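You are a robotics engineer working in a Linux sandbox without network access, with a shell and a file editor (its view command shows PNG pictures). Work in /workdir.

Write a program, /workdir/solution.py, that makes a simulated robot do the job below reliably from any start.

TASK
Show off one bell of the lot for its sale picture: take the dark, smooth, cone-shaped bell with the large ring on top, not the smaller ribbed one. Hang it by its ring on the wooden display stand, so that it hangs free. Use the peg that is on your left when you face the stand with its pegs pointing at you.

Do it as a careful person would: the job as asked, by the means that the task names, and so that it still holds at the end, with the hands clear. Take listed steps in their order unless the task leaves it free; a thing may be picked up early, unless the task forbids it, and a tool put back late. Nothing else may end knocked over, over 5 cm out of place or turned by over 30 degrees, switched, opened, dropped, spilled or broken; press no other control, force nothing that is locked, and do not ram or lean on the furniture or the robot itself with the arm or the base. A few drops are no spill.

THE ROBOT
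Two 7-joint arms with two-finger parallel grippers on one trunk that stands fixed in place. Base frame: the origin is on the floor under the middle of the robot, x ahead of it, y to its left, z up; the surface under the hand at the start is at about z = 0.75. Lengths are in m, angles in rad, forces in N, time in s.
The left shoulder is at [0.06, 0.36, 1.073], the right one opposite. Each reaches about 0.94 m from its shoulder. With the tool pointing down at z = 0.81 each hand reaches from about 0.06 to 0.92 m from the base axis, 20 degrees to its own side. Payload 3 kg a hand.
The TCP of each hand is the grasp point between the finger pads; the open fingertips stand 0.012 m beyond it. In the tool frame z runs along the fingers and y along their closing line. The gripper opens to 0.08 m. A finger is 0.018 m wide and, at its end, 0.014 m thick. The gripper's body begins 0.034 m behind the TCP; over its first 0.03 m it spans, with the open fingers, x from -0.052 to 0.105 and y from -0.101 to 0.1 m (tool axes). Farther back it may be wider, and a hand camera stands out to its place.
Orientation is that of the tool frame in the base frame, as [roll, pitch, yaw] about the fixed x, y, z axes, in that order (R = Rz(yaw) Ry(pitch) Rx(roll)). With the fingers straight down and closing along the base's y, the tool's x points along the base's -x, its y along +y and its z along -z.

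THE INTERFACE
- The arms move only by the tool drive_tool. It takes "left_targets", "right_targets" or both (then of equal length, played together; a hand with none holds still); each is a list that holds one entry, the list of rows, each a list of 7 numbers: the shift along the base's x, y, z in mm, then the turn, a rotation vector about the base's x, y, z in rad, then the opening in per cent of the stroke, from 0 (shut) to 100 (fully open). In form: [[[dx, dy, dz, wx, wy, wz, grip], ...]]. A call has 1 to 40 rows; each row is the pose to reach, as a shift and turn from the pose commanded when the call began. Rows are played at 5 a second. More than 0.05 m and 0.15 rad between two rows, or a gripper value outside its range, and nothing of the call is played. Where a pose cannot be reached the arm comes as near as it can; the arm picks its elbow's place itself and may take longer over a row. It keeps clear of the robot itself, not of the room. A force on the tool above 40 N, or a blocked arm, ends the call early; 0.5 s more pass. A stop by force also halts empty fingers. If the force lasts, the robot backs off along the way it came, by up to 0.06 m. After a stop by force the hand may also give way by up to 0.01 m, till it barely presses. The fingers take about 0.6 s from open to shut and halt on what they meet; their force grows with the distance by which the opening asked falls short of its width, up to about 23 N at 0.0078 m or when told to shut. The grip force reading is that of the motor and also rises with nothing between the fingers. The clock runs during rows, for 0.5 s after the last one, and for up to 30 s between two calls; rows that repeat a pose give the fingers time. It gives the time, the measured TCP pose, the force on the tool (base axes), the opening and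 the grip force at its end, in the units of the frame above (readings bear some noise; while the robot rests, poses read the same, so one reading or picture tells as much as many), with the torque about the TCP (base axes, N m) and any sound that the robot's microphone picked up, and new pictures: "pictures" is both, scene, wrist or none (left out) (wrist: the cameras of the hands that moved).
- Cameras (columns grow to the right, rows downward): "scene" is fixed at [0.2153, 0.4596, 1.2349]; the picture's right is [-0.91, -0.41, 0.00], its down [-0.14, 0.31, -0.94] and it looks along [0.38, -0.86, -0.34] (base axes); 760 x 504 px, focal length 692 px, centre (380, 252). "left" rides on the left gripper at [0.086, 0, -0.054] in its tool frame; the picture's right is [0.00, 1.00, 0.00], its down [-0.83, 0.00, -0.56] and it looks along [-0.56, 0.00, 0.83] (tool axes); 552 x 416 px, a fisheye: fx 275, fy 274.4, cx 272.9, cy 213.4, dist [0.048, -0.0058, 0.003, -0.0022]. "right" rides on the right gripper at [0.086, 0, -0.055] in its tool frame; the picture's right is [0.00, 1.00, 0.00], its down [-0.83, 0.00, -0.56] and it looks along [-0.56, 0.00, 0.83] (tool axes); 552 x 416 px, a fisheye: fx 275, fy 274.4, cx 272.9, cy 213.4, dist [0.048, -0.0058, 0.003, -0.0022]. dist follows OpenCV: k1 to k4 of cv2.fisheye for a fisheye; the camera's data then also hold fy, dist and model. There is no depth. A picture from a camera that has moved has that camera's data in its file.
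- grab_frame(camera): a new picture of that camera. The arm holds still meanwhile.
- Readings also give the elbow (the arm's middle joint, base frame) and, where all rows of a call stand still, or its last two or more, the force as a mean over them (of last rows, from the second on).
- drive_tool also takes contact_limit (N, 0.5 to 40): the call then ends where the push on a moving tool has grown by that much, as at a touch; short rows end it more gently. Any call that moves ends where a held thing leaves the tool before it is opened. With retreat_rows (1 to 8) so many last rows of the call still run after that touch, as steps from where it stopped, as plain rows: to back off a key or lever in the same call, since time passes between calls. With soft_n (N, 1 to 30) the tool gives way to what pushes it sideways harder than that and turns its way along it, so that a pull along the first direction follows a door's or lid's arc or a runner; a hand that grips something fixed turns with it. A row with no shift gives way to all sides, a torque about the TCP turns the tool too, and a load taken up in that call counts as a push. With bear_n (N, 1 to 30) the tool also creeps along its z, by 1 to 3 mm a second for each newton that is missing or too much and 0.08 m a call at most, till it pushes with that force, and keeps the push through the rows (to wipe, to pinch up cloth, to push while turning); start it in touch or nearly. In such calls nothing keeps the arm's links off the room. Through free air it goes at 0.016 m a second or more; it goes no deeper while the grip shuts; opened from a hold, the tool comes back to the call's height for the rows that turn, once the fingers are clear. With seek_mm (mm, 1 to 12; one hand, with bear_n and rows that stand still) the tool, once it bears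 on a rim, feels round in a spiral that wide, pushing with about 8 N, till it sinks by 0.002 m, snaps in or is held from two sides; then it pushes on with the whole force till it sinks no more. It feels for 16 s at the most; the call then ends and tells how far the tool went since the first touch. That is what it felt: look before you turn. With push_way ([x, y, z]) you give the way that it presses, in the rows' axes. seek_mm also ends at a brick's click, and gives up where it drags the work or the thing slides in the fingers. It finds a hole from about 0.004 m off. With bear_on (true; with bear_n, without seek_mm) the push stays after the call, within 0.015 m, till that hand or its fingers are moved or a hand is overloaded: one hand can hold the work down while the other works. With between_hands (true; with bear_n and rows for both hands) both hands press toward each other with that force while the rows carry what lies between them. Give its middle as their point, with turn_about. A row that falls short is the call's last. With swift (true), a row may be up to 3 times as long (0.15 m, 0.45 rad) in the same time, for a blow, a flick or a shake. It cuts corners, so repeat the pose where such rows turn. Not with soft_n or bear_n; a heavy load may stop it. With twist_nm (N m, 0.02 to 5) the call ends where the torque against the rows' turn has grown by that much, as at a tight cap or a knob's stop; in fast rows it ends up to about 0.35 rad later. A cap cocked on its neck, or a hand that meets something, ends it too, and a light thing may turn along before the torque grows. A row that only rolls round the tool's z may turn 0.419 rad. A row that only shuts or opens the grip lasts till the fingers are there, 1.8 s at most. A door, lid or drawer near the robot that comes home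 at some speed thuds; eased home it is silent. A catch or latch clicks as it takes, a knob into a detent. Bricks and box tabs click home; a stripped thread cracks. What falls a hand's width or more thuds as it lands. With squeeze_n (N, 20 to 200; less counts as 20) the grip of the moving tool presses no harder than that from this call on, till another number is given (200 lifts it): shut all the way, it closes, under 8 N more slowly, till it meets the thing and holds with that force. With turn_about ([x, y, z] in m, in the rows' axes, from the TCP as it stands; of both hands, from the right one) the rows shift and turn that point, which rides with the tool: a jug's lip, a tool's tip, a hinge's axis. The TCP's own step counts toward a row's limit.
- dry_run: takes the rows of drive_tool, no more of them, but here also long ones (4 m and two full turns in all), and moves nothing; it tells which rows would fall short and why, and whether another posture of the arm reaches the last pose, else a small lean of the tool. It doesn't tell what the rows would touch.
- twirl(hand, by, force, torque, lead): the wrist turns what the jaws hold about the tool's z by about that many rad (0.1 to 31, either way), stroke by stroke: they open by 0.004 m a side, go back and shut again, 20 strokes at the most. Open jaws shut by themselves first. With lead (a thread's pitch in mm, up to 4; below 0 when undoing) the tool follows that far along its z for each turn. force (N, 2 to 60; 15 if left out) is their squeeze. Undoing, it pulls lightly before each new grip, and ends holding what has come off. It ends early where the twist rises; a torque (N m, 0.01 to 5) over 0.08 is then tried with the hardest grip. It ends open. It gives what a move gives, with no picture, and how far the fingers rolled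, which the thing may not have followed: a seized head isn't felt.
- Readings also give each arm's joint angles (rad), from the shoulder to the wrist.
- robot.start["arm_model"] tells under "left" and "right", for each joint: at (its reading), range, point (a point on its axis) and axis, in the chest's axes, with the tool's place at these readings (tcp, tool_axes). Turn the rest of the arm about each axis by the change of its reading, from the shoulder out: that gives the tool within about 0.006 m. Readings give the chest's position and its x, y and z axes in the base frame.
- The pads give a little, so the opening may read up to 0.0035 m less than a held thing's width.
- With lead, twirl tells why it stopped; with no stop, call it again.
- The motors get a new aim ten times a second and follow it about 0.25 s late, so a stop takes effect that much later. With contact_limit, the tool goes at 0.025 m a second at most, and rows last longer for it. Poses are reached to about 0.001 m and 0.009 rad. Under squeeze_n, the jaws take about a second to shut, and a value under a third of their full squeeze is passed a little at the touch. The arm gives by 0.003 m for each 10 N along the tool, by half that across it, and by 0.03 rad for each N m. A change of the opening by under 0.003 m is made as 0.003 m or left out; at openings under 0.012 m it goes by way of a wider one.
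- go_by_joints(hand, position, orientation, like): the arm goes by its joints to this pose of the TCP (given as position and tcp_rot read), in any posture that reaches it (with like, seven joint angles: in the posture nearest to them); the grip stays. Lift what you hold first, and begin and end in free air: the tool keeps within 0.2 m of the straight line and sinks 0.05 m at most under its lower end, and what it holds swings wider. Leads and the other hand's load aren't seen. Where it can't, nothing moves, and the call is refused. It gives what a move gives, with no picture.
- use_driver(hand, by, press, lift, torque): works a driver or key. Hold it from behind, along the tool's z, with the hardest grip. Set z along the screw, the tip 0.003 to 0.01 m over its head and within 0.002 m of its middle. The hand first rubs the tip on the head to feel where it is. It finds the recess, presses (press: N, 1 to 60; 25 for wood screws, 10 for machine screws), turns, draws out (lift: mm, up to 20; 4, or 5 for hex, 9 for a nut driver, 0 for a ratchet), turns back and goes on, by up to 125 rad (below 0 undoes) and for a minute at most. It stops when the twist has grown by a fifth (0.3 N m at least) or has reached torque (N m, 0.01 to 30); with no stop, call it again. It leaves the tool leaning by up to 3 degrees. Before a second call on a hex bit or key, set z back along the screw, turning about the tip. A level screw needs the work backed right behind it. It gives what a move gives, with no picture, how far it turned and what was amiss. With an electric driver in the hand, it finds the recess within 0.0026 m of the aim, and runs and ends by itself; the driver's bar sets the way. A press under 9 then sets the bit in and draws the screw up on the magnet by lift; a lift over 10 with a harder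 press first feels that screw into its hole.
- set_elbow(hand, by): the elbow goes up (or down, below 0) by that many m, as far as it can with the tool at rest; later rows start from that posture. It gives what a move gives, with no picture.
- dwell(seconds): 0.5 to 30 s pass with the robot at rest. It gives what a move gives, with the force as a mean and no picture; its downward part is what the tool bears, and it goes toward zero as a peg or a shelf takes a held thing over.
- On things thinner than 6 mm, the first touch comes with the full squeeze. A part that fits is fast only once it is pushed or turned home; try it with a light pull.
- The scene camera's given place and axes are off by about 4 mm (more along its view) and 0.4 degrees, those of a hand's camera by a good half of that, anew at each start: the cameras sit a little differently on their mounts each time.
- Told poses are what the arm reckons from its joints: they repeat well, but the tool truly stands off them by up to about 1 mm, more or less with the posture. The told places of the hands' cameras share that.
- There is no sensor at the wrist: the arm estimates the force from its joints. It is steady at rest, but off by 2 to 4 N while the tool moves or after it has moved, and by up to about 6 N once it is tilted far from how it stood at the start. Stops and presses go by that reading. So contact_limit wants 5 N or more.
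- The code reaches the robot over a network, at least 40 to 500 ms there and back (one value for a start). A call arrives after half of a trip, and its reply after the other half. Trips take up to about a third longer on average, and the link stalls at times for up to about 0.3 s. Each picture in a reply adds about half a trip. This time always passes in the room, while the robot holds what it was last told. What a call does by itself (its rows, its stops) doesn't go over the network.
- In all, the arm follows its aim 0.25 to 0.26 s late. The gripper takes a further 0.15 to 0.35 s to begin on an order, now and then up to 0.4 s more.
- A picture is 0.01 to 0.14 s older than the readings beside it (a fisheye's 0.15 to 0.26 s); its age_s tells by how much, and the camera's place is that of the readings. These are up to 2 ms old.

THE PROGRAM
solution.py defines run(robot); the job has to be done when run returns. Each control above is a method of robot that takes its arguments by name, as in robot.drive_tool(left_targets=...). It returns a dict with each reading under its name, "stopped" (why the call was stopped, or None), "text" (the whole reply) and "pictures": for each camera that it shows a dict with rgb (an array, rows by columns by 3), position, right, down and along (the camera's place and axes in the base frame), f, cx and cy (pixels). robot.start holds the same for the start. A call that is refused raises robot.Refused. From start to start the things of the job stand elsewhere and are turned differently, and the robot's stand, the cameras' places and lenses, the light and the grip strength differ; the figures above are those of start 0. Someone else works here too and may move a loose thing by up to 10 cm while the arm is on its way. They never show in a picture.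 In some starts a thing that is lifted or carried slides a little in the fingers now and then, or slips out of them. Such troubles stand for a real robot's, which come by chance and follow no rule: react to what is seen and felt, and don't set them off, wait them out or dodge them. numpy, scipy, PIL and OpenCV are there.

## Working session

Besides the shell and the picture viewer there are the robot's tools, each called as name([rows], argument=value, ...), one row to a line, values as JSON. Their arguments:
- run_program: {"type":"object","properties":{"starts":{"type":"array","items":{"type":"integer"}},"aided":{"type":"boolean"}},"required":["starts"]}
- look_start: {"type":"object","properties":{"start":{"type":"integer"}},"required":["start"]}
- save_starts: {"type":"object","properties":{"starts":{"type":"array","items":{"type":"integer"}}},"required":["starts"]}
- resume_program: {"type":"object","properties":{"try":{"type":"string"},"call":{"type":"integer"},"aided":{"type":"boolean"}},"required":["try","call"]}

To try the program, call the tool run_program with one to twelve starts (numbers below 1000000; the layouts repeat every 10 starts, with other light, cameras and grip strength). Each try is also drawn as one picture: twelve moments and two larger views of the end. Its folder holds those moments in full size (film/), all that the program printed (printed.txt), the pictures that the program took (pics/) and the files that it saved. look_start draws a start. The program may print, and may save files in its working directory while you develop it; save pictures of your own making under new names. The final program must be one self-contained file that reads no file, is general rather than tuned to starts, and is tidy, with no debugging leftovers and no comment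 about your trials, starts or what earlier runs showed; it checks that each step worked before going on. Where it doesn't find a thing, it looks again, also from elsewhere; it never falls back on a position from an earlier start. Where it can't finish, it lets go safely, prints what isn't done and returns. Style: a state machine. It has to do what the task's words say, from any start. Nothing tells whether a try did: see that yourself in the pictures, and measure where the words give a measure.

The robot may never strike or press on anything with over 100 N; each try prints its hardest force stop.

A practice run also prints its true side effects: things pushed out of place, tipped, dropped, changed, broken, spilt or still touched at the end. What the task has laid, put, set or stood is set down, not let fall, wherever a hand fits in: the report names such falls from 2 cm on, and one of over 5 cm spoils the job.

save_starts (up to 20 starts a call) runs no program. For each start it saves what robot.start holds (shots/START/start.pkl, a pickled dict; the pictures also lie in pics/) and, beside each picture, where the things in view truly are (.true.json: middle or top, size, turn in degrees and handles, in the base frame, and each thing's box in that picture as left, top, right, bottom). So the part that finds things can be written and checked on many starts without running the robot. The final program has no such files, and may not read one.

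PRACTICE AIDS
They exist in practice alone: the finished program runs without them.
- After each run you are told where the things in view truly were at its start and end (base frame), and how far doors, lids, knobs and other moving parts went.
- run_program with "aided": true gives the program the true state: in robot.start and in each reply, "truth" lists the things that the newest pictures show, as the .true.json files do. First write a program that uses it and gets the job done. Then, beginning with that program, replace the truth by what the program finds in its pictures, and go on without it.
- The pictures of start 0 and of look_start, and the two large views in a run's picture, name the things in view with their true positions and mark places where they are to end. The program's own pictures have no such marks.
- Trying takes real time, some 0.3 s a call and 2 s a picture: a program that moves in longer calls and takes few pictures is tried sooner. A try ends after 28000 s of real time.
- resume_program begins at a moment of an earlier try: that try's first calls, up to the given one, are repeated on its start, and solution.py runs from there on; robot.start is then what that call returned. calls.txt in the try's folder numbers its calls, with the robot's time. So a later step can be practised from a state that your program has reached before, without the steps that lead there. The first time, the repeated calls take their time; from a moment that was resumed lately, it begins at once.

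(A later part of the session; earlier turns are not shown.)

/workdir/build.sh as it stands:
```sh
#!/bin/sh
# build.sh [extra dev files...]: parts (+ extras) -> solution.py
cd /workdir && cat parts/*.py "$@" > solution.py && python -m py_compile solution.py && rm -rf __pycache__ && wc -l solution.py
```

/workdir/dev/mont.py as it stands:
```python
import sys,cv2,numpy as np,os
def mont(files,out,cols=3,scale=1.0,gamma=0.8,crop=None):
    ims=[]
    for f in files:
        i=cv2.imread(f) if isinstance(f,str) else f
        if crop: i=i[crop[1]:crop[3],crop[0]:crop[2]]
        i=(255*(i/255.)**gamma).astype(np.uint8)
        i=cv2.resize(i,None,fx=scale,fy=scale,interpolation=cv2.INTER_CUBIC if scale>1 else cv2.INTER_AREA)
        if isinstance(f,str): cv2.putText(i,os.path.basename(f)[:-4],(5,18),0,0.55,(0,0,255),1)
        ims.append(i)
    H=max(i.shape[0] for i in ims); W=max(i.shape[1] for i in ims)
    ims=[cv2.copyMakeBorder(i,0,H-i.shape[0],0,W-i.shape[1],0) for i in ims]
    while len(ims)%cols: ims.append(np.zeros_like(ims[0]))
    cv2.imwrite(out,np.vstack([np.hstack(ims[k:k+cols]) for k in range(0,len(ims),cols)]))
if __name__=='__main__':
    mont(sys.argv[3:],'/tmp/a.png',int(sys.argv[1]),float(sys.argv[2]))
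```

```bash
cd /workdir && cat parts/70_plan.py
```

```text
# ---------------------------------------------------------------- planning

class Grip(Enum):
    """Ways to take the bell: the opening beforehand, and the least and most width when held."""

    RING_EDGES = 0.036, 0.0105, 0.017     # leaves the hole free
    RING_FACES = 0.026, LEAST_HELD_WIDTH, 0.017
    RIM = 0.046, 0.022, 0.032

    def __init__(self, opening, least, most):
        self.opening, self.least, self.most = opening, least, most


class Goal(Enum):
    """What a grasp is for: the peg, or a clear spot from which a better grasp can be had."""

    HANG, STAND, LIE = auto(), auto(), auto()


Move = namedtuple("Move", "cost tool entry")    # to the pose tool, by way of the pose entry
Grasp = namedtuple("Grasp", "cost arm grip move goal")

PEG_FRONT = -0.034    # depths of the ring along the peg, from its tip
PEG_SEAT = 0.024


def box_points(boxes, spacing):
    """Points on the faces of the boxes."""
    clouds = []
    for low, high in boxes:
        steps = [np.linspace(a, b, math.ceil((b - a) / spacing) + 1) for a, b in zip(low, high)]
        grid = np.stack(np.meshgrid(*steps), -1).reshape(-1, 3)
        clouds.append(grid[((grid == low) | (grid == high)).any(1)])
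    return np.vstack(clouds)


@functools.cache
def finger_points(width):
    return box_points(finger_boxes(width), 0.005)


BODY_POINTS = box_points(np.vstack([PALM_BOXES, FITTING_BOXES]), 0.012)


def square_cost(degrees, scale):
    return (degrees / scale) ** 2


def lean_of(tool):
    return math.degrees(angle_between(tool.R[:, 2], -Z))


def is_upright(bell):
    return bell.R[2, 2] > math.cos(math.radians(40))


def pinch(point, closing, down, pitch, roll, beyond, aside=0.0):
    """The tool pose whose fingertips reach by beyond past point; pitch and roll are in degrees."""
    R = np.array([np.cross(closing, down), closing, down]).T
    R = R @ turn(math.radians(roll) * X) @ turn(math.radians(pitch) * Y)
    return Pose(point + R @ [aside, 0, beyond - FINGERTIP], R)


def ring_pinches(bell):
    """(cost, grip, tool pose) for a standing bell. A rolled finger must stay short of the cone."""
    ring, down = bell.apply(BELL.RING_MIDDLE), -bell.R[:, 2]
    edge_on = [(0, 0.014), (0, 0.009), (12, 0.013), (-12, 0.013), (22, 0.009), (-22, 0.009), (30, 0.007), (-30, 0.007)]
    face_on = [(0, 0.008), (12, 0.007), (-12, 0.007)]
    turns = [(Grip.RING_EDGES, a, square_cost(a, 22), edge_on) for a in (0, -8, 8, -16, 16)]
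    turns += [(Grip.RING_FACES, 90 + a, square_cost(a, 70), face_on) for a in range(-60, 61, 15)]
    for (grip, yaw, cost, rolls), flip, pitch in itertools.product(turns, (1, -1), range(-30, 51, 5)):
        closing = flip * bell.R @ turn(math.radians(yaw) * Z) @ Y
        for roll, beyond in rolls:
            extra = square_cost(pitch, 50) + square_cost(roll, 40) + 60 * (0.014 - beyond)
            yield cost + extra, grip, pinch(ring, closing, down, pitch, roll, beyond)


def rim_pinches(bell):
    """(cost, grip, tool pose) for a lying bell."""
    rim, axis = bell.apply(BELL.RIM_MIDDLE), bell.R[:, 2]
    holds = [(0.009, 0.0), (0.007, 0.0), (0.007, 0.003), (0.007, -0.003)]
    for flip, roll, pitch, (beyond, aside) in itertools.product((1, -1), (0, -15, 15, -30, 30), range(-27, 55, 3),
                                                                holds):
        closing = flip * turn(math.radians(roll) * axis) @ unit(np.cross(Z, axis))
        tool = pinch(rim, closing, unit(closing * closing[2] - Z), pitch, 0, beyond, aside)
        yield square_cost(roll, 40) + square_cost(pitch, 120) + 30 * (0.009 - beyond + abs(aside)), Grip.RIM, tool


def face_on(held):
    """How a held bell sits once the fingers have turned its ring flat against them."""
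    hole = held.R[:, 0] * math.copysign(1, held.R[1, 0])
    return held.turned(unit(np.cross(hole, Y)) * angle_between(hole, Y), held.apply(BELL.RING_MIDDLE))


def at_peg(stand, axes, held, depth):
    """The tool pose with these axes that puts the held bell's ring at that depth on the peg."""
    return Pose(stand.apply(STAND.peg_point(depth)) - axes @ held.apply(BELL.RING_MIDDLE), axes)


def cheapest(options, complete):
    """The cheapest of what complete makes of the options; it only adds to their costs, or gives None."""
    best = None
    for option in sorted(options, key=lambda option: option[0]):
        if option[0] >= (best.cost if best else np.inf):
            break
        result = complete(*option)
        if result and (not best or result.cost < best.cost):
            best = result
    return best


def reachable(arm, options):
    """The options whose last entry, a tool pose, the arm reaches."""
    return list(itertools.compress(options, arm.solve([option[-1] for option in options])[1])) if options else []


class Planner:
    """Chooses grasps, poses and routes that keep the hand and the arm clear of all else."""

    DETOUR_COST = 2.0     # of having to set the bell down and take it again

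    def __init__(self, arms, table):
        self.arms, self.table = arms, table

    def stand_gap(self, points):
        points = self.table.stand.local(points)
        return distance_to_boxes(points[np.hypot(points[:, 0], points[:, 1]) < 0.17], STAND.SOLIDS).min(initial=1)

    def crowding(self, tool, width):
        """A cost for how near the hand comes to things; infinite where it would run into one."""
        body, fingers = tool.apply(BODY_POINTS), tool.apply(finger_points(width))
        if self.table.above(body, 0.004).min() < 0.003 or body[:, 2].min() < TABLE_Z + 0.004:
            return np.inf
        brushing = np.mean(self.table.above(fingers, 0) < 0)
        if brushing > 0.12 or fingers[:, 2].min() < TABLE_Z + 0.0015:
            return np.inf
        body_gap = self.stand_gap(body)
        if body_gap < 0.007 or self.stand_gap(fingers) < 0.0015:
            return np.inf
        near = sum(ramp(self.table.above(body, aside).min(), 0.012, 0) for aside in (0.008, 0.012, 0.016))
        return 25 * brushing + 0.2 * near + 0.5 * ramp(body_gap, 0.016, 0.007)

    def links_clear(self, arm, joints):
        balls = arm.links(joints).reshape(-1, 3)
        return (self.stand_gap(balls) > arm.LINK_RADIUS + 0.012
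                and self.table.above(balls, arm.LINK_RADIUS).min() > arm.LINK_RADIUS
                and balls[..., 2].min() > TABLE_Z + arm.LINK_RADIUS + 0.01)

    def passable(self, arm, corners, width):
        """Whether the hand can go straight from corner to corner, and from the last one up."""
        corners = corners + [corners[-1].shifted(max(0, FREE_Z - corners[-1].p[2]) * Z)]
        path = corners[:1] + [pose for a, b in zip(corners, corners[1:]) for pose in line(a, b, 0.02)]
        if any(self.crowding(pose, width) == np.inf for pose in path):
            return False
        joints, reached = arm.solve(path)
        return reached.all() and self.links_clear(arm, joints)

    def way_in(self, arm, cost, tool, width):
        """A Move down to tool with the fingers at width, or None."""
        closing, back = tool.R[:, 1], -tool.R[:, 2]
        for way in (0.07 * unit(Z - closing[2] * closing), 0.07 * back, 0.15 * back):
            if self.passable(arm, [tool, tool.shifted(way)], width):
                return Move(cost, tool, tool.shifted(way))
        return None

    def grasp(self, bell, shunned=()):
        """The best Grasp of the bell by either arm, or None; it keeps off the shunned tool poses."""
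        options = []
        for cost, grip, tool in (ring_pinches if is_upright(bell) else rim_pinches)(bell):
            cost += sum(np.abs(tool.p - other.p).max() < 0.015 and np.abs(tool.R - other.R).max() < 0.2
                        for other in shunned)
            options.append((cost + self.crowding(tool, grip.opening), grip, tool))
        options = [option for option in options if option[0] < np.inf]
        options = [(cost + ramp(arm.span(bell.p), 0.6, 1.0), arm, grip, tool)
                   for arm in self.arms for cost, grip, tool in reachable(arm, options)]
        hang_costs = {}

        def to_hang(cost, arm, grip, tool):
            held = tool.inverse() @ bell
            key = arm, tuple(np.round(held.R[:, 2], 2))
            if key not in hang_costs:
                hang = self.hang(arm, held)
                hang_costs[key] = hang and hang.cost
            move = hang_costs[key] is not None and self.way_in(arm, cost, tool, grip.opening)
            return move and Grasp(cost + hang_costs[key], arm, grip, move, Goal.HANG)

        def to_set_down(goal, cost, arm, grip, tool):
            move = self.way_in(arm, cost, tool, grip.opening)
            if move and self.set_down(arm, tool.inverse() @ bell, grip, tool, goal):
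                return Grasp(cost, arm, grip, move, goal)
            return None

        detours = [(cost + self.DETOUR_COST, *rest) for cost, *rest in options]
        if is_upright(bell):
            found = [cheapest([option for option in options if option[2] is Grip.RING_EDGES], to_hang),
                     cheapest(detours, functools.partial(to_set_down, Goal.STAND))]
        else:
            righting = [(cost + self.tilt_cost(tool.inverse() @ bell, grip), arm, grip, tool)
                        for cost, arm, grip, tool in options if angle_between(-tool.R[:, 2], bell.R[:, 2]) < 1.6]
            found = [cheapest(righting, functools.partial(to_set_down, Goal.STAND)),
                     cheapest(detours, functools.partial(to_set_down, Goal.LIE))]
        return min(filter(None, found), key=lambda grasp: grasp.cost, default=None)

    def hang(self, arm, held):
        """A Move that threads the held bell onto the peg and can be left upward, or None."""
        stand, options = self.table.stand, []
        for side, tilt, swing, roll in itertools.product((1, -1), (0, -12, 12, -24, 24), (0, -15, 15), (0, -12, 12)):
            bell = stand.R @ turn(np.radians([tilt, roll, swing])) @ turn(side * math.pi / 2 * Z)
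            tool = at_peg(stand, bell @ held.R.T, held, PEG_SEAT)
            camera_behind = tool.R[:, 0] @ stand.R[:, 1] > 0
            cost = square_cost(tilt, 35) + square_cost(swing, 25) + square_cost(roll, 25) + 0.5 * camera_behind
            cost += square_cost(lean_of(tool), 90) + self.crowding(tool.shifted(-0.003 * Z), Grip.RING_EDGES.opening)
            options.append((cost, tool))

        def complete(cost, tool):
            front = at_peg(stand, tool.R, held, PEG_FRONT)
            if self.passable(arm, [tool], Grip.RING_EDGES.opening) and self.passable(arm, [tool, front], 0.014):
                return Move(cost, tool, front)
            return None

        return cheapest(reachable(arm, options), complete)

    @staticmethod
    def resting(held, bell_axes, grip):
        """The tool pose that holds the bell with these axes over the origin, as low as the hand
        allows, and how far the bell then has to fall."""
        tool = Pose(R=bell_axes) @ held.inverse()
        bell_low = (BELL.points @ bell_axes[2]).min()
        hand_low = min(tool.apply(finger_points(grip.opening))[:, 2].min() - 0.002,
                       tool.apply(BODY_POINTS)[:, 2].min() - 0.0045)
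        return tool.shifted(-min(bell_low - 0.0005, hand_low) * Z), max(0.0, bell_low - hand_low)

    def nearly_upright(self, held, grip):
        """The bell's axes when it is as upright as the hand allows; None if it would not end standing."""
        hinge = unit(np.cross(held.R.T @ -Z, Z))
        for tilt in np.radians(np.arange(0, 37, 2)):
            if self.resting(held, turn(tilt * hinge), grip)[1] < 0.002:
                return turn(tilt * hinge)
        return None

    def tilt_cost(self, held, grip):
        axes = self.nearly_upright(held, grip)
        return np.inf if axes is None else ramp(math.degrees(angle_between(axes[:, 2], Z)), 20, 38)

    def clear_spots(self, arm, near):
        """Roomy places on the table within easy reach, with their costs; the best first."""
        spots, room = self.table.grid[::8, ::8].reshape(-1, 3), self.table.room[::8, ::8].ravel()
        room = np.minimum(room, distance_to_boxes(self.table.stand.local(spots), STAND.BOXES) - 0.06)
        peg = self.table.stand.apply(STAND.PEG_TIP)
        hanger = min(self.arms, key=lambda other: other.span(peg))
        cost = 0.5 * np.linalg.norm(spots - near, axis=1) + ramp(room, 0.13, 0.03)
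        for user in (arm, hanger):
            cost += 10 * np.maximum(0, np.abs(user.span(spots) - 0.55) - 0.14)
        order = [k for k in np.argsort(cost) if room[k] > 0.04]
        return [(cost[k], spots[k]) for k in order[:12]]

    def set_down(self, arm, held, grip, tool, goal):
        """A Move from tool that leaves the held bell standing or lying on a clear spot, or None."""
        if goal is Goal.STAND:
            axes = self.nearly_upright(held, grip)
        else:
            axis = held.R[:, 2]
            across = unit(axis * axis[2] - Z)
            up = math.cos(BELL.LYING_TILT) * axis + math.sin(BELL.LYING_TILT) * across
            axes = turn(unit(np.cross(up, Z)) * angle_between(up, Z)) @ held.R
        if axes is None:
            return None
        rest = self.resting(held, axes, grip)[0]
        unturned = yaw_and_lean(tool.R)[0] - yaw_and_lean(rest.R)[0]
        options = []
        for cost, spot in self.clear_spots(arm, tool.p):
            for spin in np.radians(np.arange(-150, 181, 30)):
                pose = Pose(spot, turn((unturned + spin) * Z)) @ rest
                options.append((cost + 0.05 * abs(spin) + self.crowding(pose, grip.opening), pose))
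        return cheapest(reachable(arm, options), lambda cost, pose: self.way_in(arm, cost, pose, grip.opening))

    def clear_height(self, tool, points):
        """The least height of the tool at which the points clear everything with room to spare."""
        return tool.p[2] + 0.02 - self.table.above(tool.apply(points), 0.016, everything=True).min()

    def hover_height(self, arm, tool):
        """The least height at which the hand and the arm can stay over a place."""
        height = self.clear_height(tool, np.vstack([BODY_POINTS, finger_points(arm.opening)])) + 0.005
        for height in np.arange(max(height, tool.p[2]), FREE_Z, 0.02):
            if self.links_clear(arm, arm.solve([Pose([*tool.p[:2], height], tool.R)])[0]):
                return height
        return FREE_Z

    def route(self, arm, goal, held=None):
        """Poses that take the hand over all things to goal, a held bell as low as is safe; or None."""
        points = np.vstack([BODY_POINTS[::2], finger_points(arm.opening)[::4]])
        if held is not None:
            points = np.vstack([points, held.apply(BELL.points[:1800:25])])
        start = arm.pose
        spin = arm.spin(start, arm.joints, goal, arm.solve([goal])[0][0])
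        direct = line(start, goal, 0.02, spin)
        spin = wrap(yaw_and_lean(goal.R)[0] - yaw_and_lean(start.R)[0], spin)
        middle = direct[(len(direct) - 1) // 2]
        tracks = [direct]
        for way in (turn(angle * Z) @ X for angle in np.radians(np.arange(0, 360, 45))):
            for aside in (0.08, 0.18):
                via = middle.shifted(aside * way)
                tracks.append(line(start, via, 0.02, spin / 2) + line(via, goal, 0.02, spin / 2))
        routes = []
        for track in ([start] + track for track in tracks):
            base = np.array([pose.p[2] for pose in track])
            if held is not None:
                base[1:-1] = base.min()
            need = ndimage.maximum_filter1d([self.clear_height(pose, points) for pose in track], 3)
            if need.max() > FREE_Z + 0.1:
                continue
            steps = np.arange(len(track))
            heights = (np.maximum(base, need) - 0.025 * np.abs(steps - steps[:, None])).max(1)
            cost = (0.02 * len(track) + np.abs(np.diff(heights)).sum()
                    + (held is not None) * 0.2 * (heights - TABLE_Z).sum())
            routes += [(cost + 10 * extra, track, heights + extra) for extra in (0, 0.06)]
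        for _, track, heights in sorted(routes, key=lambda route: route[0]):
            corners = [start] + [Pose([*pose.p[:2], z], pose.R) for pose, z in zip(track, heights)] + [goal]
            path = [pose for a, b in zip(corners, corners[1:]) for pose in line(a, b, 0.035)]
            joints = arm.predict(path)
            if joints is not None and self.links_clear(arm, joints):
                return path
        return None
```

```bash
cd /workdir && cat parts/80_job.py
```

```text
# ------------------------------------------------------------ state machine

class State(Enum):
    SURVEY = auto()      # find the stand
    SEARCH = auto()      # find the bell
    PLAN = auto()        # choose how to take it
    GRASP = auto()
    CARRY = auto()       # to the front of the peg
    THREAD = auto()
    RELEASE = auto()
    VERIFY = auto()      # see that it hangs
    SET_DOWN = auto()    # on a clear spot, to take it again in a better way
    RECOVER = auto()     # after a slip or a stop
    DONE = auto()
    GIVE_UP = auto()


class Job:
    """Each state is a method that does one step, checks it and names the next state."""

    MOST_STEPS = 250
    MOST_SETBACKS = 5    # in a row, without the bell having been lifted
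    SURE = 0.70          # scores of fits: enough to know a thing by, and to follow a known one
    PLAUSIBLE = 0.45
    # Tool poses for overviews by the left arm, as x, y, z and yaw; the right arm mirrors them.
    OVERVIEWS = ([(0.36, 0.42, 1.12, 0.1), (0.36, 0.08, 1.12, -0.2), (0.64, -0.02, 1.06, -0.2), (0.70, 0.34, 1.06, -0.3)],
                 [(0.62, 0.45, 1.06, -1.4), (0.74, 0.12, 1.06, 1.2), (0.50, 0.00, 1.08, -1.3), (0.42, 0.25, 1.08, -2.6)])

    def __init__(self, robot):
        self.robot = robot
        readings = dict(robot.start)
        self.arms = [Arm(robot, side, readings) for side in ("left", "right")]
        self.views = []          # those that the map is carved from
        self.fresh = []          # those taken since the bell last moved
        self.stand = None
        self.bell = None         # where it was last seen
        self.planner = None
        self.grasp = None
        self.held = None         # the bell's pose in the tool frame
        self.hang = None
        self.way_out = None      # a pose from which the hand can rise, while it is close among things
        self.shunned = []
        self.setbacks = 0
        self.trouble = "too many attempts"

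    def run(self):
        steps = {State.SURVEY: self.survey, State.SEARCH: self.search, State.PLAN: self.plan,
                 State.GRASP: self.take, State.CARRY: self.carry, State.THREAD: self.thread,
                 State.RELEASE: self.release, State.VERIFY: self.verify, State.SET_DOWN: self.set_down,
                 State.RECOVER: self.recover}
        state = State.SURVEY
        for _ in range(self.MOST_STEPS):
            if state not in steps or self.setbacks >= self.MOST_SETBACKS:
                break
            try:
                state = steps[state]()
            except Dropped:
                state = State.RECOVER
            except (Blocked, self.robot.Refused) as stop:
                state = self.setback(str(stop), State.RECOVER)
        self.finish(state is State.DONE)

    def setback(self, trouble, state):
        self.trouble = trouble
        self.setbacks += 1
        return state

    # ---- getting about

    def travel(self, goal):
        """Take the working hand to goal, over whatever is on the table."""
        arm = self.arm
        if self.planner is None:
            height = max(FREE_Z, goal.p[2], arm.pose.p[2])
            for pose in (arm.pose, goal):
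                if np.abs(arm.pose.p - [*pose.p[:2], height]).max() > 0.005:
                    arm.move(Pose([*pose.p[:2], height], pose.R))
            arm.move(goal)
            return
        path = self.planner.route(arm, goal, self.held)
        if path is None:
            arm.raise_elbow()
            path = self.planner.route(arm, goal, self.held)
        if path is None:
            raise Blocked("there is no clear way for the arm")
        arm.follow(path)

    def withdraw(self):
        if self.way_out is not None:
            way_out, self.way_out = self.way_out, None
            self.arm.move(way_out, 0.015)

    def use(self, arm):
        """Make arm the working one, with the other at rest and its own camera calibrated."""
        if arm is not self.arm:
            self.travel(self.arm.rest)
            self.arm = arm
        if self.stand is not None and not arm.calibrated:
            self.calibrate()

    def look_from(self, poses):
        """Take a picture from each of the poses that can be got to."""
        views = []
        for pose in itertools.compress(poses, self.arm.solve(poses)[1]):
            if self.planner is None or self.planner.route(self.arm, pose) is not None:
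                self.travel(pose)
                views.append(self.arm.look())
        self.views = self.views[-24:] + views
        self.fresh = self.fresh[-8:] + views
        return views

    def overview(self, number):
        sign = self.arm.sign
        return self.look_from([Pose([x, sign * y, z], tool_axes(sign * yaw)) for x, y, z, yaw in self.OVERVIEWS[number]])

    def look_round(self, point, height, turns, back=0.0):
        """Look down at point from several sides, from height or as much higher as the things there need."""
        arm, poses = self.arm, []
        for yaw in arm.bearing(point) + np.array(turns):
            place = np.r_[point[:2], height] - back * turn(yaw * Z) @ X
            place -= max(0, arm.span(place) - 0.775) * turn(arm.bearing(place) * Z) @ X
            pose = Pose(place, tool_axes(yaw))
            if self.planner is not None:
                pose.p[2] = max(height, self.planner.hover_height(arm, pose))
            poses.append(pose)
        return self.look_from(poses)

    def remap(self, bell=None):
        self.planner = Planner(self.arms, TableMap(self.views, self.stand, bell))

    # ---- the stand

    def calibrate(self):
        """Fit the stand, and with it the mount of the working hand's camera."""
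        earlier = [view for view in self.fresh if view.mount is self.arm.mount]
        views = self.look_round(self.stand.p, FREE_Z, (-1.3, 0, 1.3), back=0.06)
        rough = find_stand(views)
        if rough is not None:
            before = self.arm.mount.copy()
            level = Pose([*rough.pose.p[:2], TABLE_Z], turn(math.atan2(rough.pose.R[1, 0], rough.pose.R[0, 0]) * Z))
            fit = fit_pose(STAND, level, views + earlier, [0.01, 0.01, 0.0004, 0.001, 0.001, 0.1], (12, 8, 5, 3, 2, 2),
                           calibrate=not self.arm.calibrated)
            if stand_support(fit) > self.SURE and peg_support(fit.pose, views) > self.PLAUSIBLE:
                self.stand, self.arm.calibrated = fit.pose, True
                self.remap()
                return
            self.arm.mount[:] = before
        self.stand = self.planner = None
        raise Blocked("the stand with its pegs could not be made out")

    def survey(self):
        for arm in self.arms:
            self.arm = arm
            self.travel(arm.rest)
        self.fresh = []
        for number, arm in itertools.product(range(len(self.OVERVIEWS)), self.arms[::-1 if self.setbacks % 2 else 1]):
            self.use(arm)
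            self.overview(number)
            fit = find_stand(self.fresh)
            if fit is not None and stand_support(fit) > self.PLAUSIBLE:
                self.stand = fit.pose
                self.calibrate()
                return State.SEARCH
        return self.setback("the display stand was not found", State.SURVEY)

    def stand_in(self, view):
        """The stand as this view from nearby shows it, or None if it is not where it was."""
        def hidden(_, points):
            bell = view.tool @ self.held
            return BELL.blocks(bell.local(view.camera.p), bell.local(points))

        fit = fit_pose(STAND, self.stand, [view], [0.003, 0.003, 0.001, 0.003, 0.003, 0.02], (8, 5, 3, 2),
                       hidden if self.held is not None else None)
        return fit.pose if stand_support(fit) > self.PLAUSIBLE else None

    # ---- the bell

    def inspect(self, rough):
        """Look closely at what may be the bell, with the arm that is nearer to it."""
        spot = rough.pose.apply(BELL.BODY_MIDDLE)
        self.use(min(self.arms, key=lambda arm: arm.span(spot) - 0.06 * (arm is self.arm)))
        views = self.look_round(spot, TABLE_Z + 0.15, (1.5, 0, -1.5))
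        spot[2] = floor_under(spot, self.stand)
        return bell_at(spot, views, self.stand)

    def search_rounds(self):
        """Look from ever more places; after each look, tell how good a match is worth a closer one."""
        if not self.fresh and self.bell is not None:
            self.look_round(self.bell.p, FREE_Z, (1.0, -1.0), back=0.05)
        yield 0.72
        arms = sorted(self.arms, key=lambda arm: arm is not self.arm)
        for number, least in enumerate((0.62, self.PLAUSIBLE)):
            for arm in arms:
                self.use(arm)
                self.overview(number)
                yield least

    def search(self):
        others = []
        for least in self.search_rounds():
            candidates = [fit for fit in bell_candidates(self.fresh, self.planner.table) if bell_score(fit) > least
                          and all(np.linalg.norm(fit.pose.p - other) > 0.012 for other in others)]
            for rough in candidates[:3]:
                fit = self.inspect(rough)
                if fit is not None and bell_score(fit) > self.SURE:
                    self.bell = fit.pose
                    return State.PLAN
                others.append(rough.pose.p)
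            if self.hanging_bell(self.fresh) is not None:
                return State.VERIFY
        self.fresh = []
        return self.setback("the bell with the large ring was not found", State.SEARCH)

    def plan(self):
        for turns in ((), (2.4, 0.8, -0.8, -2.4)):
            if turns:
                self.look_round(self.bell.p, TABLE_Z + 0.13, turns, back=0.05)
            self.remap(self.bell)
            self.grasp = self.planner.grasp(self.bell, self.shunned)
            if self.grasp is not None:
                return State.GRASP
        self.fresh = []
        return self.setback("the hand cannot get at the bell", State.SEARCH)

    def bell_in_hand(self, view):
        """The held bell's pose in the tool frame, allowing for a slide in the fingers; or None."""
        bell = view.tool @ self.held
        guesses = [bell.turned(swing * view.tool.R[:, 1], view.tool.p).shifted(-slide * Z)
                   for slide in (0, 0.004, 0.008) for swing in (0, -0.25, 0.25)]
        fits = [fit_pose(BELL, guess, [view], [0.003] * 3 + [0.15] * 3, (9, 6, 4, 3, 2)) for guess in guesses]
        fit = max(fits, key=held_score)
        return view.tool.inverse() @ fit.pose if held_score(fit) > self.PLAUSIBLE else None

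    def check_hold(self):
        """Measure how the bell sits in the fingers. Gives the view, and whether the hold is good."""
        view, grip = self.arm.look(), self.grasp.grip
        held = self.bell_in_hand(view)
        if held is not None:
            self.held = held
        return view, held is not None and grip.least < self.arm.width < grip.most

    def take(self):
        _, arm, grip, move, goal = self.grasp
        self.use(arm)
        arm.opening = grip.opening
        self.travel(move.entry)
        self.fresh = []
        bell, hidden = self.bell, behind_stand(self.stand)
        way, tool = move.entry.p - move.tool.p, move.tool
        self.way_out = move.entry
        self.shunned.append(tool)
        for distance in (np.linalg.norm(way), 0.03, 0.012, 0.0):
            arm.move(tool.shifted(distance * unit(way)), 0.01, contact_limit=10)
            fit = fit_pose(BELL, bell, [arm.look()], [0.002, 0.002, 0.0005, 0.02, 0.02, 0.08], (8, 5, 3, 2), hidden)
            shift = fit.pose.apply(BELL.BODY_MIDDLE) - self.bell.apply(BELL.BODY_MIDDLE)
            if held_score(fit) < self.PLAUSIBLE or np.linalg.norm(shift) > 0.005:
                self.withdraw()
                return self.setback("the bell kept moving away", State.SEARCH)
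            bell, tool = fit.pose, move.tool.shifted(shift * [1, 1, 0])
        arm.set_fingers(0.0)
        if not LEAST_HELD_WIDTH < arm.width < grip.most:
            return self.setback("the fingers did not get hold of the bell", State.RECOVER)
        self.held = arm.pose.inverse() @ bell
        self.held.p[1] -= self.held.apply(BELL.RIM_MIDDLE if grip is Grip.RIM else BELL.RING_MIDDLE)[1]
        if grip is Grip.RING_FACES or arm.width < 0.007:
            self.held = face_on(self.held)
        arm.holding = True
        arm.move(arm.pose.shifted(0.015 * unit(way)), 0.005)
        good = self.check_hold()[1]
        self.withdraw()
        if good:
            self.shunned.pop()
            self.setbacks = 0
        else:
            self.setback("the fingers did not get a good hold of the bell", None)
        return State.CARRY if good and goal is Goal.HANG else State.SET_DOWN

    def set_down(self):
        arm, grip = self.arm, self.grasp.grip
        goals = [Goal.LIE] if self.grasp.goal is Goal.LIE else [Goal.STAND, Goal.LIE]
        for _ in range(3):
            moves = (self.planner.set_down(arm, self.held, grip, arm.pose, goal) for goal in goals)
            move = next(filter(None, moves), None)
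            if move is None:
                raise Blocked("there is no clear spot to set the bell down on")
            planned = self.held
            self.travel(move.tool.shifted(0.3 * (move.entry.p - move.tool.p)))
            self.check_hold()
            if np.linalg.norm(self.held.apply(BELL.BODY_MIDDLE) - planned.apply(BELL.BODY_MIDDLE)) < 0.002:
                break
        self.way_out = move.entry
        with contextlib.suppress(Blocked):    # a touch on the table ends the way down
            arm.move(move.tool, 0.005, contact_limit=7)
        self.let_go(grip.opening)
        self.withdraw()
        return State.SEARCH

    def let_go(self, opening):
        if self.held is not None:
            self.bell, self.held, self.fresh = self.arm.pose @ self.held, None, []
        self.arm.set_fingers(opening)

    # ---- the peg

    def peg_miss(self, bell):
        """The depth of the bell's ring along the peg, and how far the ring's middle is off the peg's axis."""
        along = unit(STAND.PEG_ROOT - STAND.PEG_TIP)
        ring = self.stand.local(bell.apply(BELL.RING_MIDDLE)) - STAND.PEG_TIP
        return ring @ along, ring - (ring @ along) * along

    def carry(self):
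        for _ in range(4):
            self.hang = self.planner.hang(self.arm, self.held)
            if self.hang is None:
                break
            planned = self.held
            self.travel(self.hang.entry)
            view, good = self.check_hold()
            stand = self.stand_in(view)
            if stand is None:
                self.calibrate()
                continue
            self.stand = stand
            if not good:
                break
            if np.abs(self.held.R - planned.R).max() < 0.2:
                return State.THREAD
        return self.setback("the ring could not be lined up with the peg", State.SET_DOWN)

    def thread(self):
        """Advance in short steps, each aimed and checked by a new picture."""
        arm, axes, threaded = self.arm, self.hang.tool.R, False
        self.way_out = arm.pose
        for depth in (-0.020, -0.008, 0.005, 0.014, PEG_SEAT):
            arm.move(at_peg(self.stand, axes, self.held, depth), 0.004, contact_limit=12)
            view, good = self.check_hold()
            stand = self.stand_in(view)
            if good and stand is not None and np.linalg.norm(stand.p - self.stand.p) < 0.004:
                self.stand = stand if depth < 0 else self.stand
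                miss = np.linalg.norm(self.peg_miss(arm.pose @ self.held)[1])
                threaded = depth > 0 and miss < (0.005 if threaded else 0.003)
                if depth < 0 or threaded:
                    continue
            if threaded:
                continue
            self.withdraw()
            return self.setback("the peg did not go through the ring", State.CARRY)
        return State.RELEASE

    def release(self):
        arm = self.arm
        play = BELL.RING_RADIUS - BELL.WIRE_RADIUS - STAND.PEG_RADIUS
        arm.move(at_peg(self.stand, arm.pose.R, self.held, PEG_SEAT).shifted((0.001 - play) * Z), 0.002)
        self.way_out = arm.pose.shifted(0.055 * Z)
        self.let_go(arm.width + 0.008)
        arm.set_fingers(Grip.RING_EDGES.opening)
        self.withdraw()
        return State.VERIFY

    def hanging_bell(self, views):
        """The Fit of a bell that hangs by its ring on the left peg in these views, or None."""
        play = BELL.RING_RADIUS - BELL.WIRE_RADIUS - STAND.PEG_RADIUS
        hidden = behind_stand(self.stand)
        views = views_of(self.stand.apply(STAND.peg_point(PEG_SEAT) - 0.025 * Z), views, hidden, 3)
        if not views:
            return None
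        start = self.stand.apply(STAND.PEG_TIP) - play * Z - BELL.RING_MIDDLE
        poses = [Pose(start, self.stand.R @ turn((math.pi / 2 + swing) * Z)) for swing in (0, -0.5, 0.5)]
        shifts = (STAND.peg_point(np.arange(0, 0.047, 0.002)) - STAND.PEG_TIP) @ self.stand.R.T
        fit = max((fit_pose(BELL, pose, views, [0.002] * 3 + [0.1, 0.1, 0.3], (5, 3, 2), hidden)
                   for pose in match_outline(poses, shifts, views)), key=held_score)
        depth, miss = self.peg_miss(fit.pose)
        on_peg = depth > 0.001 and np.linalg.norm(miss + play * Z) < 0.004 and is_upright(fit.pose)
        return fit if on_peg and held_score(fit) > 0.55 else None

    def verify(self):
        self.arm.wait(2.0)
        if self.hanging_bell([self.arm.look()]) is not None:
            return State.DONE
        peg = self.stand.apply(STAND.peg_point(PEG_SEAT))
        front = wrap(math.atan2(self.stand.R[1, 1], self.stand.R[0, 1]) - self.arm.bearing(peg))
        views = self.look_round(peg, peg[2] + 0.06, front + np.array([-0.9, 0, 0.9]))
        return State.DONE if self.hanging_bell(views) is not None else State.SEARCH

    # ---- when things go wrong

    def recover(self):
        arm = self.arm
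        if self.held is not None and arm.width > LEAST_HELD_WIDTH:
            self.withdraw()
            self.check_hold()
            return State.SET_DOWN
        self.let_go(max(arm.opening, Grip.RING_EDGES.opening))
        self.withdraw()
        arm.wait(1.5)
        self.fresh = []
        return State.SURVEY if self.stand is None else State.SEARCH

    def finish(self, done):
        """Leave the hand empty and clear of everything, and tell how it went."""
        for step in (self.withdraw, self.lay_aside, lambda: self.travel(self.arm.rest)):
            with contextlib.suppress(Blocked, Dropped, self.robot.Refused):
                step()
        print("The bell hangs by its ring on the left peg." if done
              else f"Not done: the bell does not hang on the left peg, because {self.trouble}.")

    def lay_aside(self):
        if self.held is not None:
            self.set_down()


def run(robot):
    Job(robot).run()
```

```bash
cd /workdir && cat dev/hooks.py dev/trace.py dev/util.py; cat /tmp/t2.py; ls runs
```

```text
# ===== dev hooks (not part of the final program) =====
import pickle as _pickle, time as _time
_LOG=[]
def log(*a):
    with open('log.txt','a') as f: print(*a,file=f)
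class _Rec:
    def __init__(s,r): s._r=r; s.start=r.start; s.Refused=r.Refused; s.n=0; s.calls=[('start',{},s._strip(r.start))]; s.truth={}; s._t(r.start)
    def _t(s,rep):
        for t in rep.get('truth',[]) or []: s.truth[t['name']]=t
    def _strip(s,rep):
        d=dict(rep); d['pictures']={k:{a:b for a,b in v.items() if a!='rgb'} for k,v in (rep.get('pictures') or {}).items()}; return d
    def __getattr__(s,name):
        def f(**kw):
            s.n+=1
            try: rep=getattr(s._r,name)(**kw)
            except s._r.Refused as e:
                s.calls.append((name,kw,('refused',str(e)))); log('  [%d] REFUSED'%s.n,name,e); raise
            s.calls.append((name,kw,s._strip(rep))); s._t(rep)
            if rep.get('stopped'): log('  [%d] STOP'%s.n,rep['stopped'])
            return rep
        return f
_run=run
def run(robot):
    global REC
    REC=_Rec(robot); np.set_printoptions(precision=4,suppress=True,linewidth=200)
    try: _run(REC)
    finally: _pickle.dump(REC.calls,open('calls.pkl','wb'))


# ===== dev trace =====
def _d(p): return '%s tilt %.0f'%(np.round(p.p*1000,1),math.degrees(angle_between(p.R[:,2],Z)))
def _tr():
    t=REC.truth.get('ring top bell'); return '' if not t else 'TRUE %s y%.0f t%s'%(t['centre'],t['yaw'],t.get('tilt'))
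def _wrap(cls,name,after):
    f=getattr(cls,name) if isinstance(cls,type) else cls[name]
    def w(*a,**k):
        t0=_time.process_time()
        try: r=f(*a,**k)
        except Exception as e:
            log('[%d] %s raised %s: %s'%(REC.n,name,type(e).__name__,e)); raise
        m=after(r,*a,**k)
        if m: log('[%d] %s %s (%.1fs)'%(REC.n,name,m,_time.process_time()-t0))
        return r
    if isinstance(cls,type): setattr(cls,name,w)
    else: cls[name]=w
for _n in 'survey search plan take carry thread release verify set_down recover'.split():
    _wrap(Job,_n,lambda r,s: '==> %s t=%.0f %s w=%.4f %s'%(r.name,s.arm.readings['time_s'],s.arm.side,s.arm.width,_tr()))
_wrap(Job,'setback',lambda r,s,t,st: t)
_wrap(Job,'finish',lambda r,s,d: 'DONE' if d else 'NOT DONE '+s.trouble)
_wrap(Job,'calibrate',lambda r,s: '%s stand %s mount %s'%(s.arm.side,_d(s.stand),np.round(s.arm.mount*1000,1)))
_wrap(Job,'inspect',lambda r,s,ro: 'rough %.2f -> '%bell_score(ro)+('None' if r is None else '%.2f %s %s'%(bell_score(r),np.round(r.support,2),_d(r.pose))))
def _g(r,s,bell,sh=()):
    if not r: return 'None'
    t=r.move.tool; u=-t.R[2]
    return '%s %s %s cost %.2f pick %.2f pitch %.0f roll %.0f yaw %.0f in %s'%(r.arm.side,r.grip.name,r.goal.name,r.cost,r.move.cost,np.degrees(np.arctan2(u[0],u[2])),np.degrees(np.arcsin(u[1])),np.degrees(yaw_and_lean(t.R)[0]),np.round(r.move.entry.p-t.p,2))
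_wrap(Planner,'grasp',_g)
def _h(r,s):
    h=s.held; m=s.peg_miss(s.arm.pose@h)
    return 'good=%s ring %s rim %s axis %s hole %s w %.4f'%(r[1],np.round(h.apply(BELL.RING_MIDDLE)*1000,1),np.round(h.apply(BELL.RIM_MIDDLE)*1000,1),np.round(h.R[:,2],2),np.round(h.R[:,0],2),s.arm.width)+(' peg %.1f %s'%(m[0]*1000,np.round(m[1]*1000,1)) if np.linalg.norm(m[1])<.02 else '')
_wrap(Job,'check_hold',_h)
_wrap(Job,'stand_in',lambda r,s,v: 'None' if r is None else ('' if np.linalg.norm(r.apply(STAND.PEG_TIP)-s.stand.apply(STAND.PEG_TIP))<.0007 else 'peg moved %s'%np.round((r.apply(STAND.PEG_TIP)-s.stand.apply(STAND.PEG_TIP))*1000,1)))
_wrap(Job,'hanging_bell',lambda r,s,v: '' if r is None else '%.2f %s depth %.1f miss %s'%(held_score(r),np.round(r.support,2),s.peg_miss(r.pose)[0]*1000,np.round(s.peg_miss(r.pose)[1]*1000,1)))
import sys,json,glob,re,os
sys.path.insert(0,'/workdir/dev'); 
import numpy as np, cv2
from mont import mont
def load(*parts):
    g={'__name__':'sol'}
    for f in sorted(glob.glob('/workdir/parts/*.py')):
        if not parts or os.path.basename(f)[:2] in parts: exec(compile(open(f).read(),f,'exec'),g)
    return g
def loadpic(path):
    path=re.sub(r'\.(png|json)$','',path)
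    d=json.load(open(path+'.json')); d['rgb']=cv2.imread(path+'.png')[:,:,::-1].copy(); return d
def mkview(g,path,mount=None,width=0.08):
    d=loadpic(path); mount=np.zeros(6) if mount is None else mount
    if 'scene' in path: return g['View'](d,mount)
    A=np.array([d['right'],d['down'],d['along']]).T
    s=0.563;c=0.8264
    At=np.array([[0,1,0],[-c,0,-s],[-s,0,c]]).T
    R=A@At.T; u,_,vt=np.linalg.svd(R); R=u@vt
    tool=g['Pose'](np.array(d['position'])-R@[0.086,0,-0.054],R)
    return g['View'](d,mount,tool,width)
def draw(g,v,items,centre=None,r=None,size=400,gamma=0.7):
    """items: (shape,pose)"""
    pts=[]
    for sh,po in items:
        p,n,pa=sh.outline(po.local(v.camera.p),0.0008); pts.append(v.project(po.apply(p)))
    if centre is None:
        a=np.vstack(pts); centre=(a.min(0)+a.max(0))/2; r=r or max(a.max(0)-a.min(0))/2*1.4+4
    k=size/2/r; M=np.array([[k,0,size/2-k*centre[0]],[0,k,size/2-k*centre[1]]])
    im=(np.clip(v.rgb[:,:,::-1]*.85,0,1)**gamma*255).astype(np.uint8); im[~v.usable]=im[~v.usable]*.6+np.array([90,0,0])
    im=cv2.warpAffine(im,M,(size,size),flags=cv2.INTER_CUBIC)
    for P in pts:
        for u in P@M[:,:2].T+M[:,2]: cv2.circle(im,(int(u[0]*16),int(u[1]*16)),14,(0,255,0),-1,cv2.LINE_AA,4)
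    return im
import pickle
def calls(run):
    """recorded calls of a run, with rgb put back"""
    C=pickle.load(open(f'/workdir/runs/{run}/calls.pkl','rb'))
    files=[f for f in sorted(glob.glob(f'/workdir/runs/{run}/pics/*.png'),key=lambda f:int(os.path.basename(f).split('_')[0]))]
    first=[f for f in files if os.path.basename(f).startswith('000_')]; rest=[f for f in files if f not in first]
    for k,(name,kw,rep) in enumerate(C):
        if isinstance(rep,tuple): continue
        for cam,p in rep['pictures'].items():
            if k==0: f=[f for f in first if cam in f][0]
            else: f=rest.pop(0); assert cam in f,(f,cam)
            p['file']=f
    return C
def runviews(g,run):
    C=calls(run); R=dict(C[0][2]); arms={s:g['Arm'](None,s,R) for s in('left','right')}; V=[]; T={}
    for k,(name,kw,rep) in enumerate(C):
        if isinstance(rep,tuple): continue
        for t in rep.get('truth',[]) or []: T[t['name']]=t
        if name=='grab_frame':
            a=arms.get(kw['camera'])
            if a is None: continue
            p=rep['pictures'][a.side]; p['rgb']=cv2.imread(p['file'])[:,:,::-1].copy()
            v=g['View'](p,a.mount,a.pose,a.width); v.side=a.side; v.call=k; v.file=p['file']; v.truth=dict(T); V.append(v)
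        elif name!='dry_run': R.update(rep)
    return arms,V,T
def mapimg(m):
    h=np.clip((m.clutter-.75)/.15,0,1)
    im=cv2.applyColorMap((h*255).astype(np.uint8),cv2.COLORMAP_JET); im[m.clutter<.7501]=255; im[(m.clutter<.7501)&(m.room==0)]=215; im[~m.on_table]=150; im[m.clutter>2]=60
    im[m.skyline>m.clutter]=(40,80,120)
    return np.ascontiguousarray(im[::-1,::-1])
import sys,time; sys.path.insert(0,'/workdir/dev')
from util import *
g=load(); globals().update({k:v for k,v in g.items() if not k.startswith('__')})
np.set_printoptions(precision=3,suppress=True,linewidth=200)
def desc(gr,bell):
    if not gr: return 'None'
    t=gr.move.tool; h=t.inverse()@bell; u=-t.R[2]
    return f"{gr.arm.side} {gr.grip.name} {gr.goal.name} cost {gr.cost:.2f} (pick {gr.move.cost:.2f}) pitch {np.degrees(np.arctan2(u[0],u[2])):.0f} roll {np.degrees(np.arcsin(u[1])):.0f} yaw {np.degrees(yaw_and_lean(t.R)[0]):.0f} ring {h.apply(BELL.RING_MIDDLE)*1000} entry {gr.move.entry.p-t.p}"
for s in [0,1,4,5,7,9]:
    arms,V,T=runviews(g,f'008_start{s}'); t=T['display stand']; b=T['ring top bell']
    for side in arms:
        W=[v for v in V if v.side==side]
        f=find_stand(W[:4])
        st=fit_pose(STAND,Pose([*f.pose.p[:2],.75],f.pose.R),W,[.01,.01,.0005,.001,.001,.1],(12,8,5,3,2,2),calibrate=True).pose
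    bell=BELL.upright(np.r_[b['centre'][:2],.75],math.radians(b['yaw']+90))
    m=TableMap(V,st,bell); P=Planner(list(arms.values()),m)
    print(s,'flower',(m.at(cv2.dilate(m.clutter,disc(2)),np.array(T['totem pole bell']['centre'])+[.002,-.167,0])-.75)*1000)
    for bl in [bell,BELL.lying(bell.p,1.0),BELL.lying(np.array([.42,.25,.75]),2.0)]:
        t0=time.time(); gr=P.grasp(bl); t1=time.time(); r=gr and P.route(gr.arm,gr.move.entry)
        print('   ',desc(gr,bl),round(t1-t0,1),r and len(r),round(time.time()-t1,1))
002_start8
003_start0
003_start6
003_start9
004_start10
004_start16
004_start18
004_start20
004_start26
004_start28
004_start36
004_start8
005_start20
005_start26
005_start36
006_start20
006_start26
006_start36
007_start10
007_start18
007_start20
007_start36
008_start0
008_start1
008_start2
008_start3
008_start4
008_start5
008_start7
008_start9
```

```bash
cd /workdir && ./build.sh dev/hooks.py dev/trace.py
```

```text
1647 solution.py
```

run_program(starts=[0], aided=true)

```text
start 0: the program ran to its end; ended at 143 s after 76 calls; force stops 0; side effects: none; picture: runs/009_start0/film.png
truly, at the start (base frame, m): ring top bell middle [0.756, -0.051, 0.774], turned 89.0 degrees; left peg of the display stand top [0.464, -0.335, 0.939], turned 34.0 degrees; tiny chain bell middle [0.675, -0.083, 0.756], turned to 0.0 degrees (shut 0.0, open 360.0); tiny string bell middle [0.663, 0.055, 0.761], turned to 0.1 degrees (shut 0.0, open 360.0); mini cow bell clip jaw middle [0.804, -0.099, 0.793], turned to -0.0 degrees (shut 0.0, open 32.0); mini cow bell clip middle [0.809, -0.098, 0.787], turned to -0.6 degrees (shut -55.0, open 55.0); mini cow bell clip jaw middle [0.822, -0.136, 0.793], turned to -0.0 degrees (shut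 0.0, open 32.0); ribbed bell middle [0.805, -0.053, 0.766], turned -42.0 degrees; postal scale tare button middle [0.544, -0.585, 0.769], slid to -0.0 (shut 0.0, open 0.002); mini cow bell clip middle [0.827, -0.135, 0.787], turned to -0.6 degrees (shut -55.0, open 55.0); mini cow bell middle [0.807, -0.099, 0.762], turned -81.0 degrees; display stand middle [0.505, -0.306, 0.849], turned 34.0 degrees; small chain bell middle [0.726, -0.181, 0.756], turned to -0.2 degrees (shut 0.0, open 360.0); small chain bell clapper middle [0.713, -0.184, 0.753], turned to 0.0 degrees (shut -26.0, open 26.0); totem pole bell middle [0.867, -0.001, 0.802], turned -69.0 degrees; small string bell middle [0.79, 0.115, 0.764], turned to -3.0 degrees (shut 0.0, open 360.0)
truly, at the end (base frame, m): ring top bell middle [0.463, -0.333, 0.922], turned -146.0 degrees; left peg of the display stand top [0.464, -0.335, 0.939], turned 34.0 degrees; display stand middle [0.505, -0.306, 0.849], turned 34.0 degrees; postal scale tare button middle [0.544, -0.585, 0.769], slid to -0.0 (shut 0.0, open 0.002); large poly bag middle [0.612, 0.394, 0.752]; ball can lid middle [0.779, 0.485, 0.957], turned -55.0 degrees
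truly, parts that move: tiny chain bell turns from 0 (shut) to 360 (open) degrees: 0 at the start, 0 to 0 on the way, 0 at the end; tiny string bell turns from 0 (shut) to 360 (open) degrees: 0.1 at the start, 0.1 to 0.1 on the way, 0.1 at the end; mini cow bell clip jaw turns from 0 (shut) to 32 (open) degrees: -0 at the start, -0 to -0 on the way, -0 at the end; mini cow bell clip turns from -55 (shut) to 55 (open) degrees: -0.6 at the start, -0.6 to -0.6 on the way, -0.6 at the end; mini cow bell clip jaw turns from 0 (shut) to 32 (open) degrees: -0 at the start, -0 to -0 on the way, -0 at the end; postal scale tare button slides from 0 (shut) to 2 (open) mm: -0 at the start, -0 to -0 on the way, -0 at the end; mini cow bell clip turns from -55 (shut) to 55 (open) degrees: -0.6 at the start, -0.6 to -0.6 on the way, -0.6 at the end; small chain bell turns from 0 (shut) to 360 (open) degrees: -0.2 at the start, -0.2 to -0.2 on the way, -0.2 at the end
The bell hangs by its ring on the left peg.
```

```bash
cd /workdir && cat runs/009_start0/log.txt
```

```text
[28] calibrate left stand [ 505.4 -305.5  750. ] tilt 0 mount [-0.2 -1.4 -0.7 -2.2 -5.5 -2.9] (1.8s)
[28] survey ==> SEARCH t=42 left w=0.0800 TRUE [0.756, -0.051, 0.774] y89 t0 (2.6s)
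[34] inspect rough 0.97 -> 0.97 [0.94 1.   0.99] [756.2 -50.3 749. ] tilt 0 (0.4s)
[34] search ==> PLAN t=62 left w=0.0800 TRUE [0.756, -0.051, 0.774] y89 t0 (3.5s)
[34] grasp right RING_EDGES HANG cost 0.40 pick 0.40 pitch -0 roll -0 yaw -2 in [-0.   -0.    0.07] (1.0s)
[34] plan ==> GRASP t=62 left w=0.0800 TRUE [0.756, -0.051, 0.774] y89 t0 (2.4s)
[42] calibrate right stand [ 505.8 -305.4  750. ] tilt 0 mount [-0.3  0.9  1.2  0.7  3.6  2. ] (2.4s)
[54] check_hold good=True ring [ 1.6  0.3 -4.6] rim [ 0.9 -0.6 33. ] axis [ 0.02  0.03 -1.  ] hole [-1.    0.   -0.02] w 0.0139 (0.1s)
[55] take ==> CARRY t=109 right w=0.0139 TRUE [0.757, -0.052, 0.844] y88 t1 (2.8s)
[58] check_hold good=True ring [ 1.4 -0.3 -4.3] rim [ 0.7 -1.2 33.3] axis [ 0.02  0.02 -1.  ] hole [-1.   -0.01 -0.02] w 0.0139 peg -34.1 [ 1.  -0.  -0.1] (0.1s)
[58] carry ==> THREAD t=116 right w=0.0139 TRUE [0.497, -0.382, 0.928] y-146 t1 (0.2s)
[60] check_hold good=True ring [ 2.   0.1 -4.5] rim [ 1.2 -0.9 33.1] axis [ 0.02  0.03 -1.  ] hole [-1.   -0.02 -0.02] w 0.0139 peg -20.2 [-0.1  0.1  0.8] (0.1s)
[62] check_hold good=True ring [ 2.4 -0.3 -4.8] rim [ 1.5 -1.2 32.8] axis [ 0.02  0.03 -1.  ] hole [-1.   -0.02 -0.02] w 0.0139 peg -8.5 [ 0.4 -0.  -0.5] (0.1s)
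[64] check_hold good=True ring [ 2.6 -0.3 -4.8] rim [ 1.7 -1.2 32.8] axis [ 0.03  0.02 -1.  ] hole [-1.   -0.03 -0.03] w 0.0139 peg 4.8 [0.  0.1 0.5] (0.1s)
[66] check_hold good=True ring [ 2.7 -0.2 -5. ] rim [ 1.7 -1.1 32.6] axis [ 0.03  0.03 -1.  ] hole [-1.   -0.05 -0.03] w 0.0139 peg 13.9 [-0.9  0.   0.1] (0.1s)
[68] check_hold good=True ring [ 3.2  0.  -5.1] rim [ 2.2 -1.2 32.4] axis [ 0.03  0.03 -1.  ] hole [-1.   -0.07 -0.03] w 0.0139 peg 23.8 [ 0.8 -0.  -0. ] (0.1s)
[68] thread ==> RELEASE t=126 right w=0.0139 TRUE [0.464, -0.333, 0.922] y-146 t0 (0.5s)
[72] release ==> VERIFY t=134 right w=0.0359 TRUE [0.463, -0.333, 0.922] y-146 t0 (0.0s)
[74] hanging_bell 0.99 [0.98 1.   1.  ] depth 26.3 miss [-0.  -0.1 -1.2] (0.0s)
[74] verify ==> DONE t=137 right w=0.0359 TRUE [0.463, -0.333, 0.922] y-146 t0 (0.1s)
[76] finish DONE (0.0s)
```

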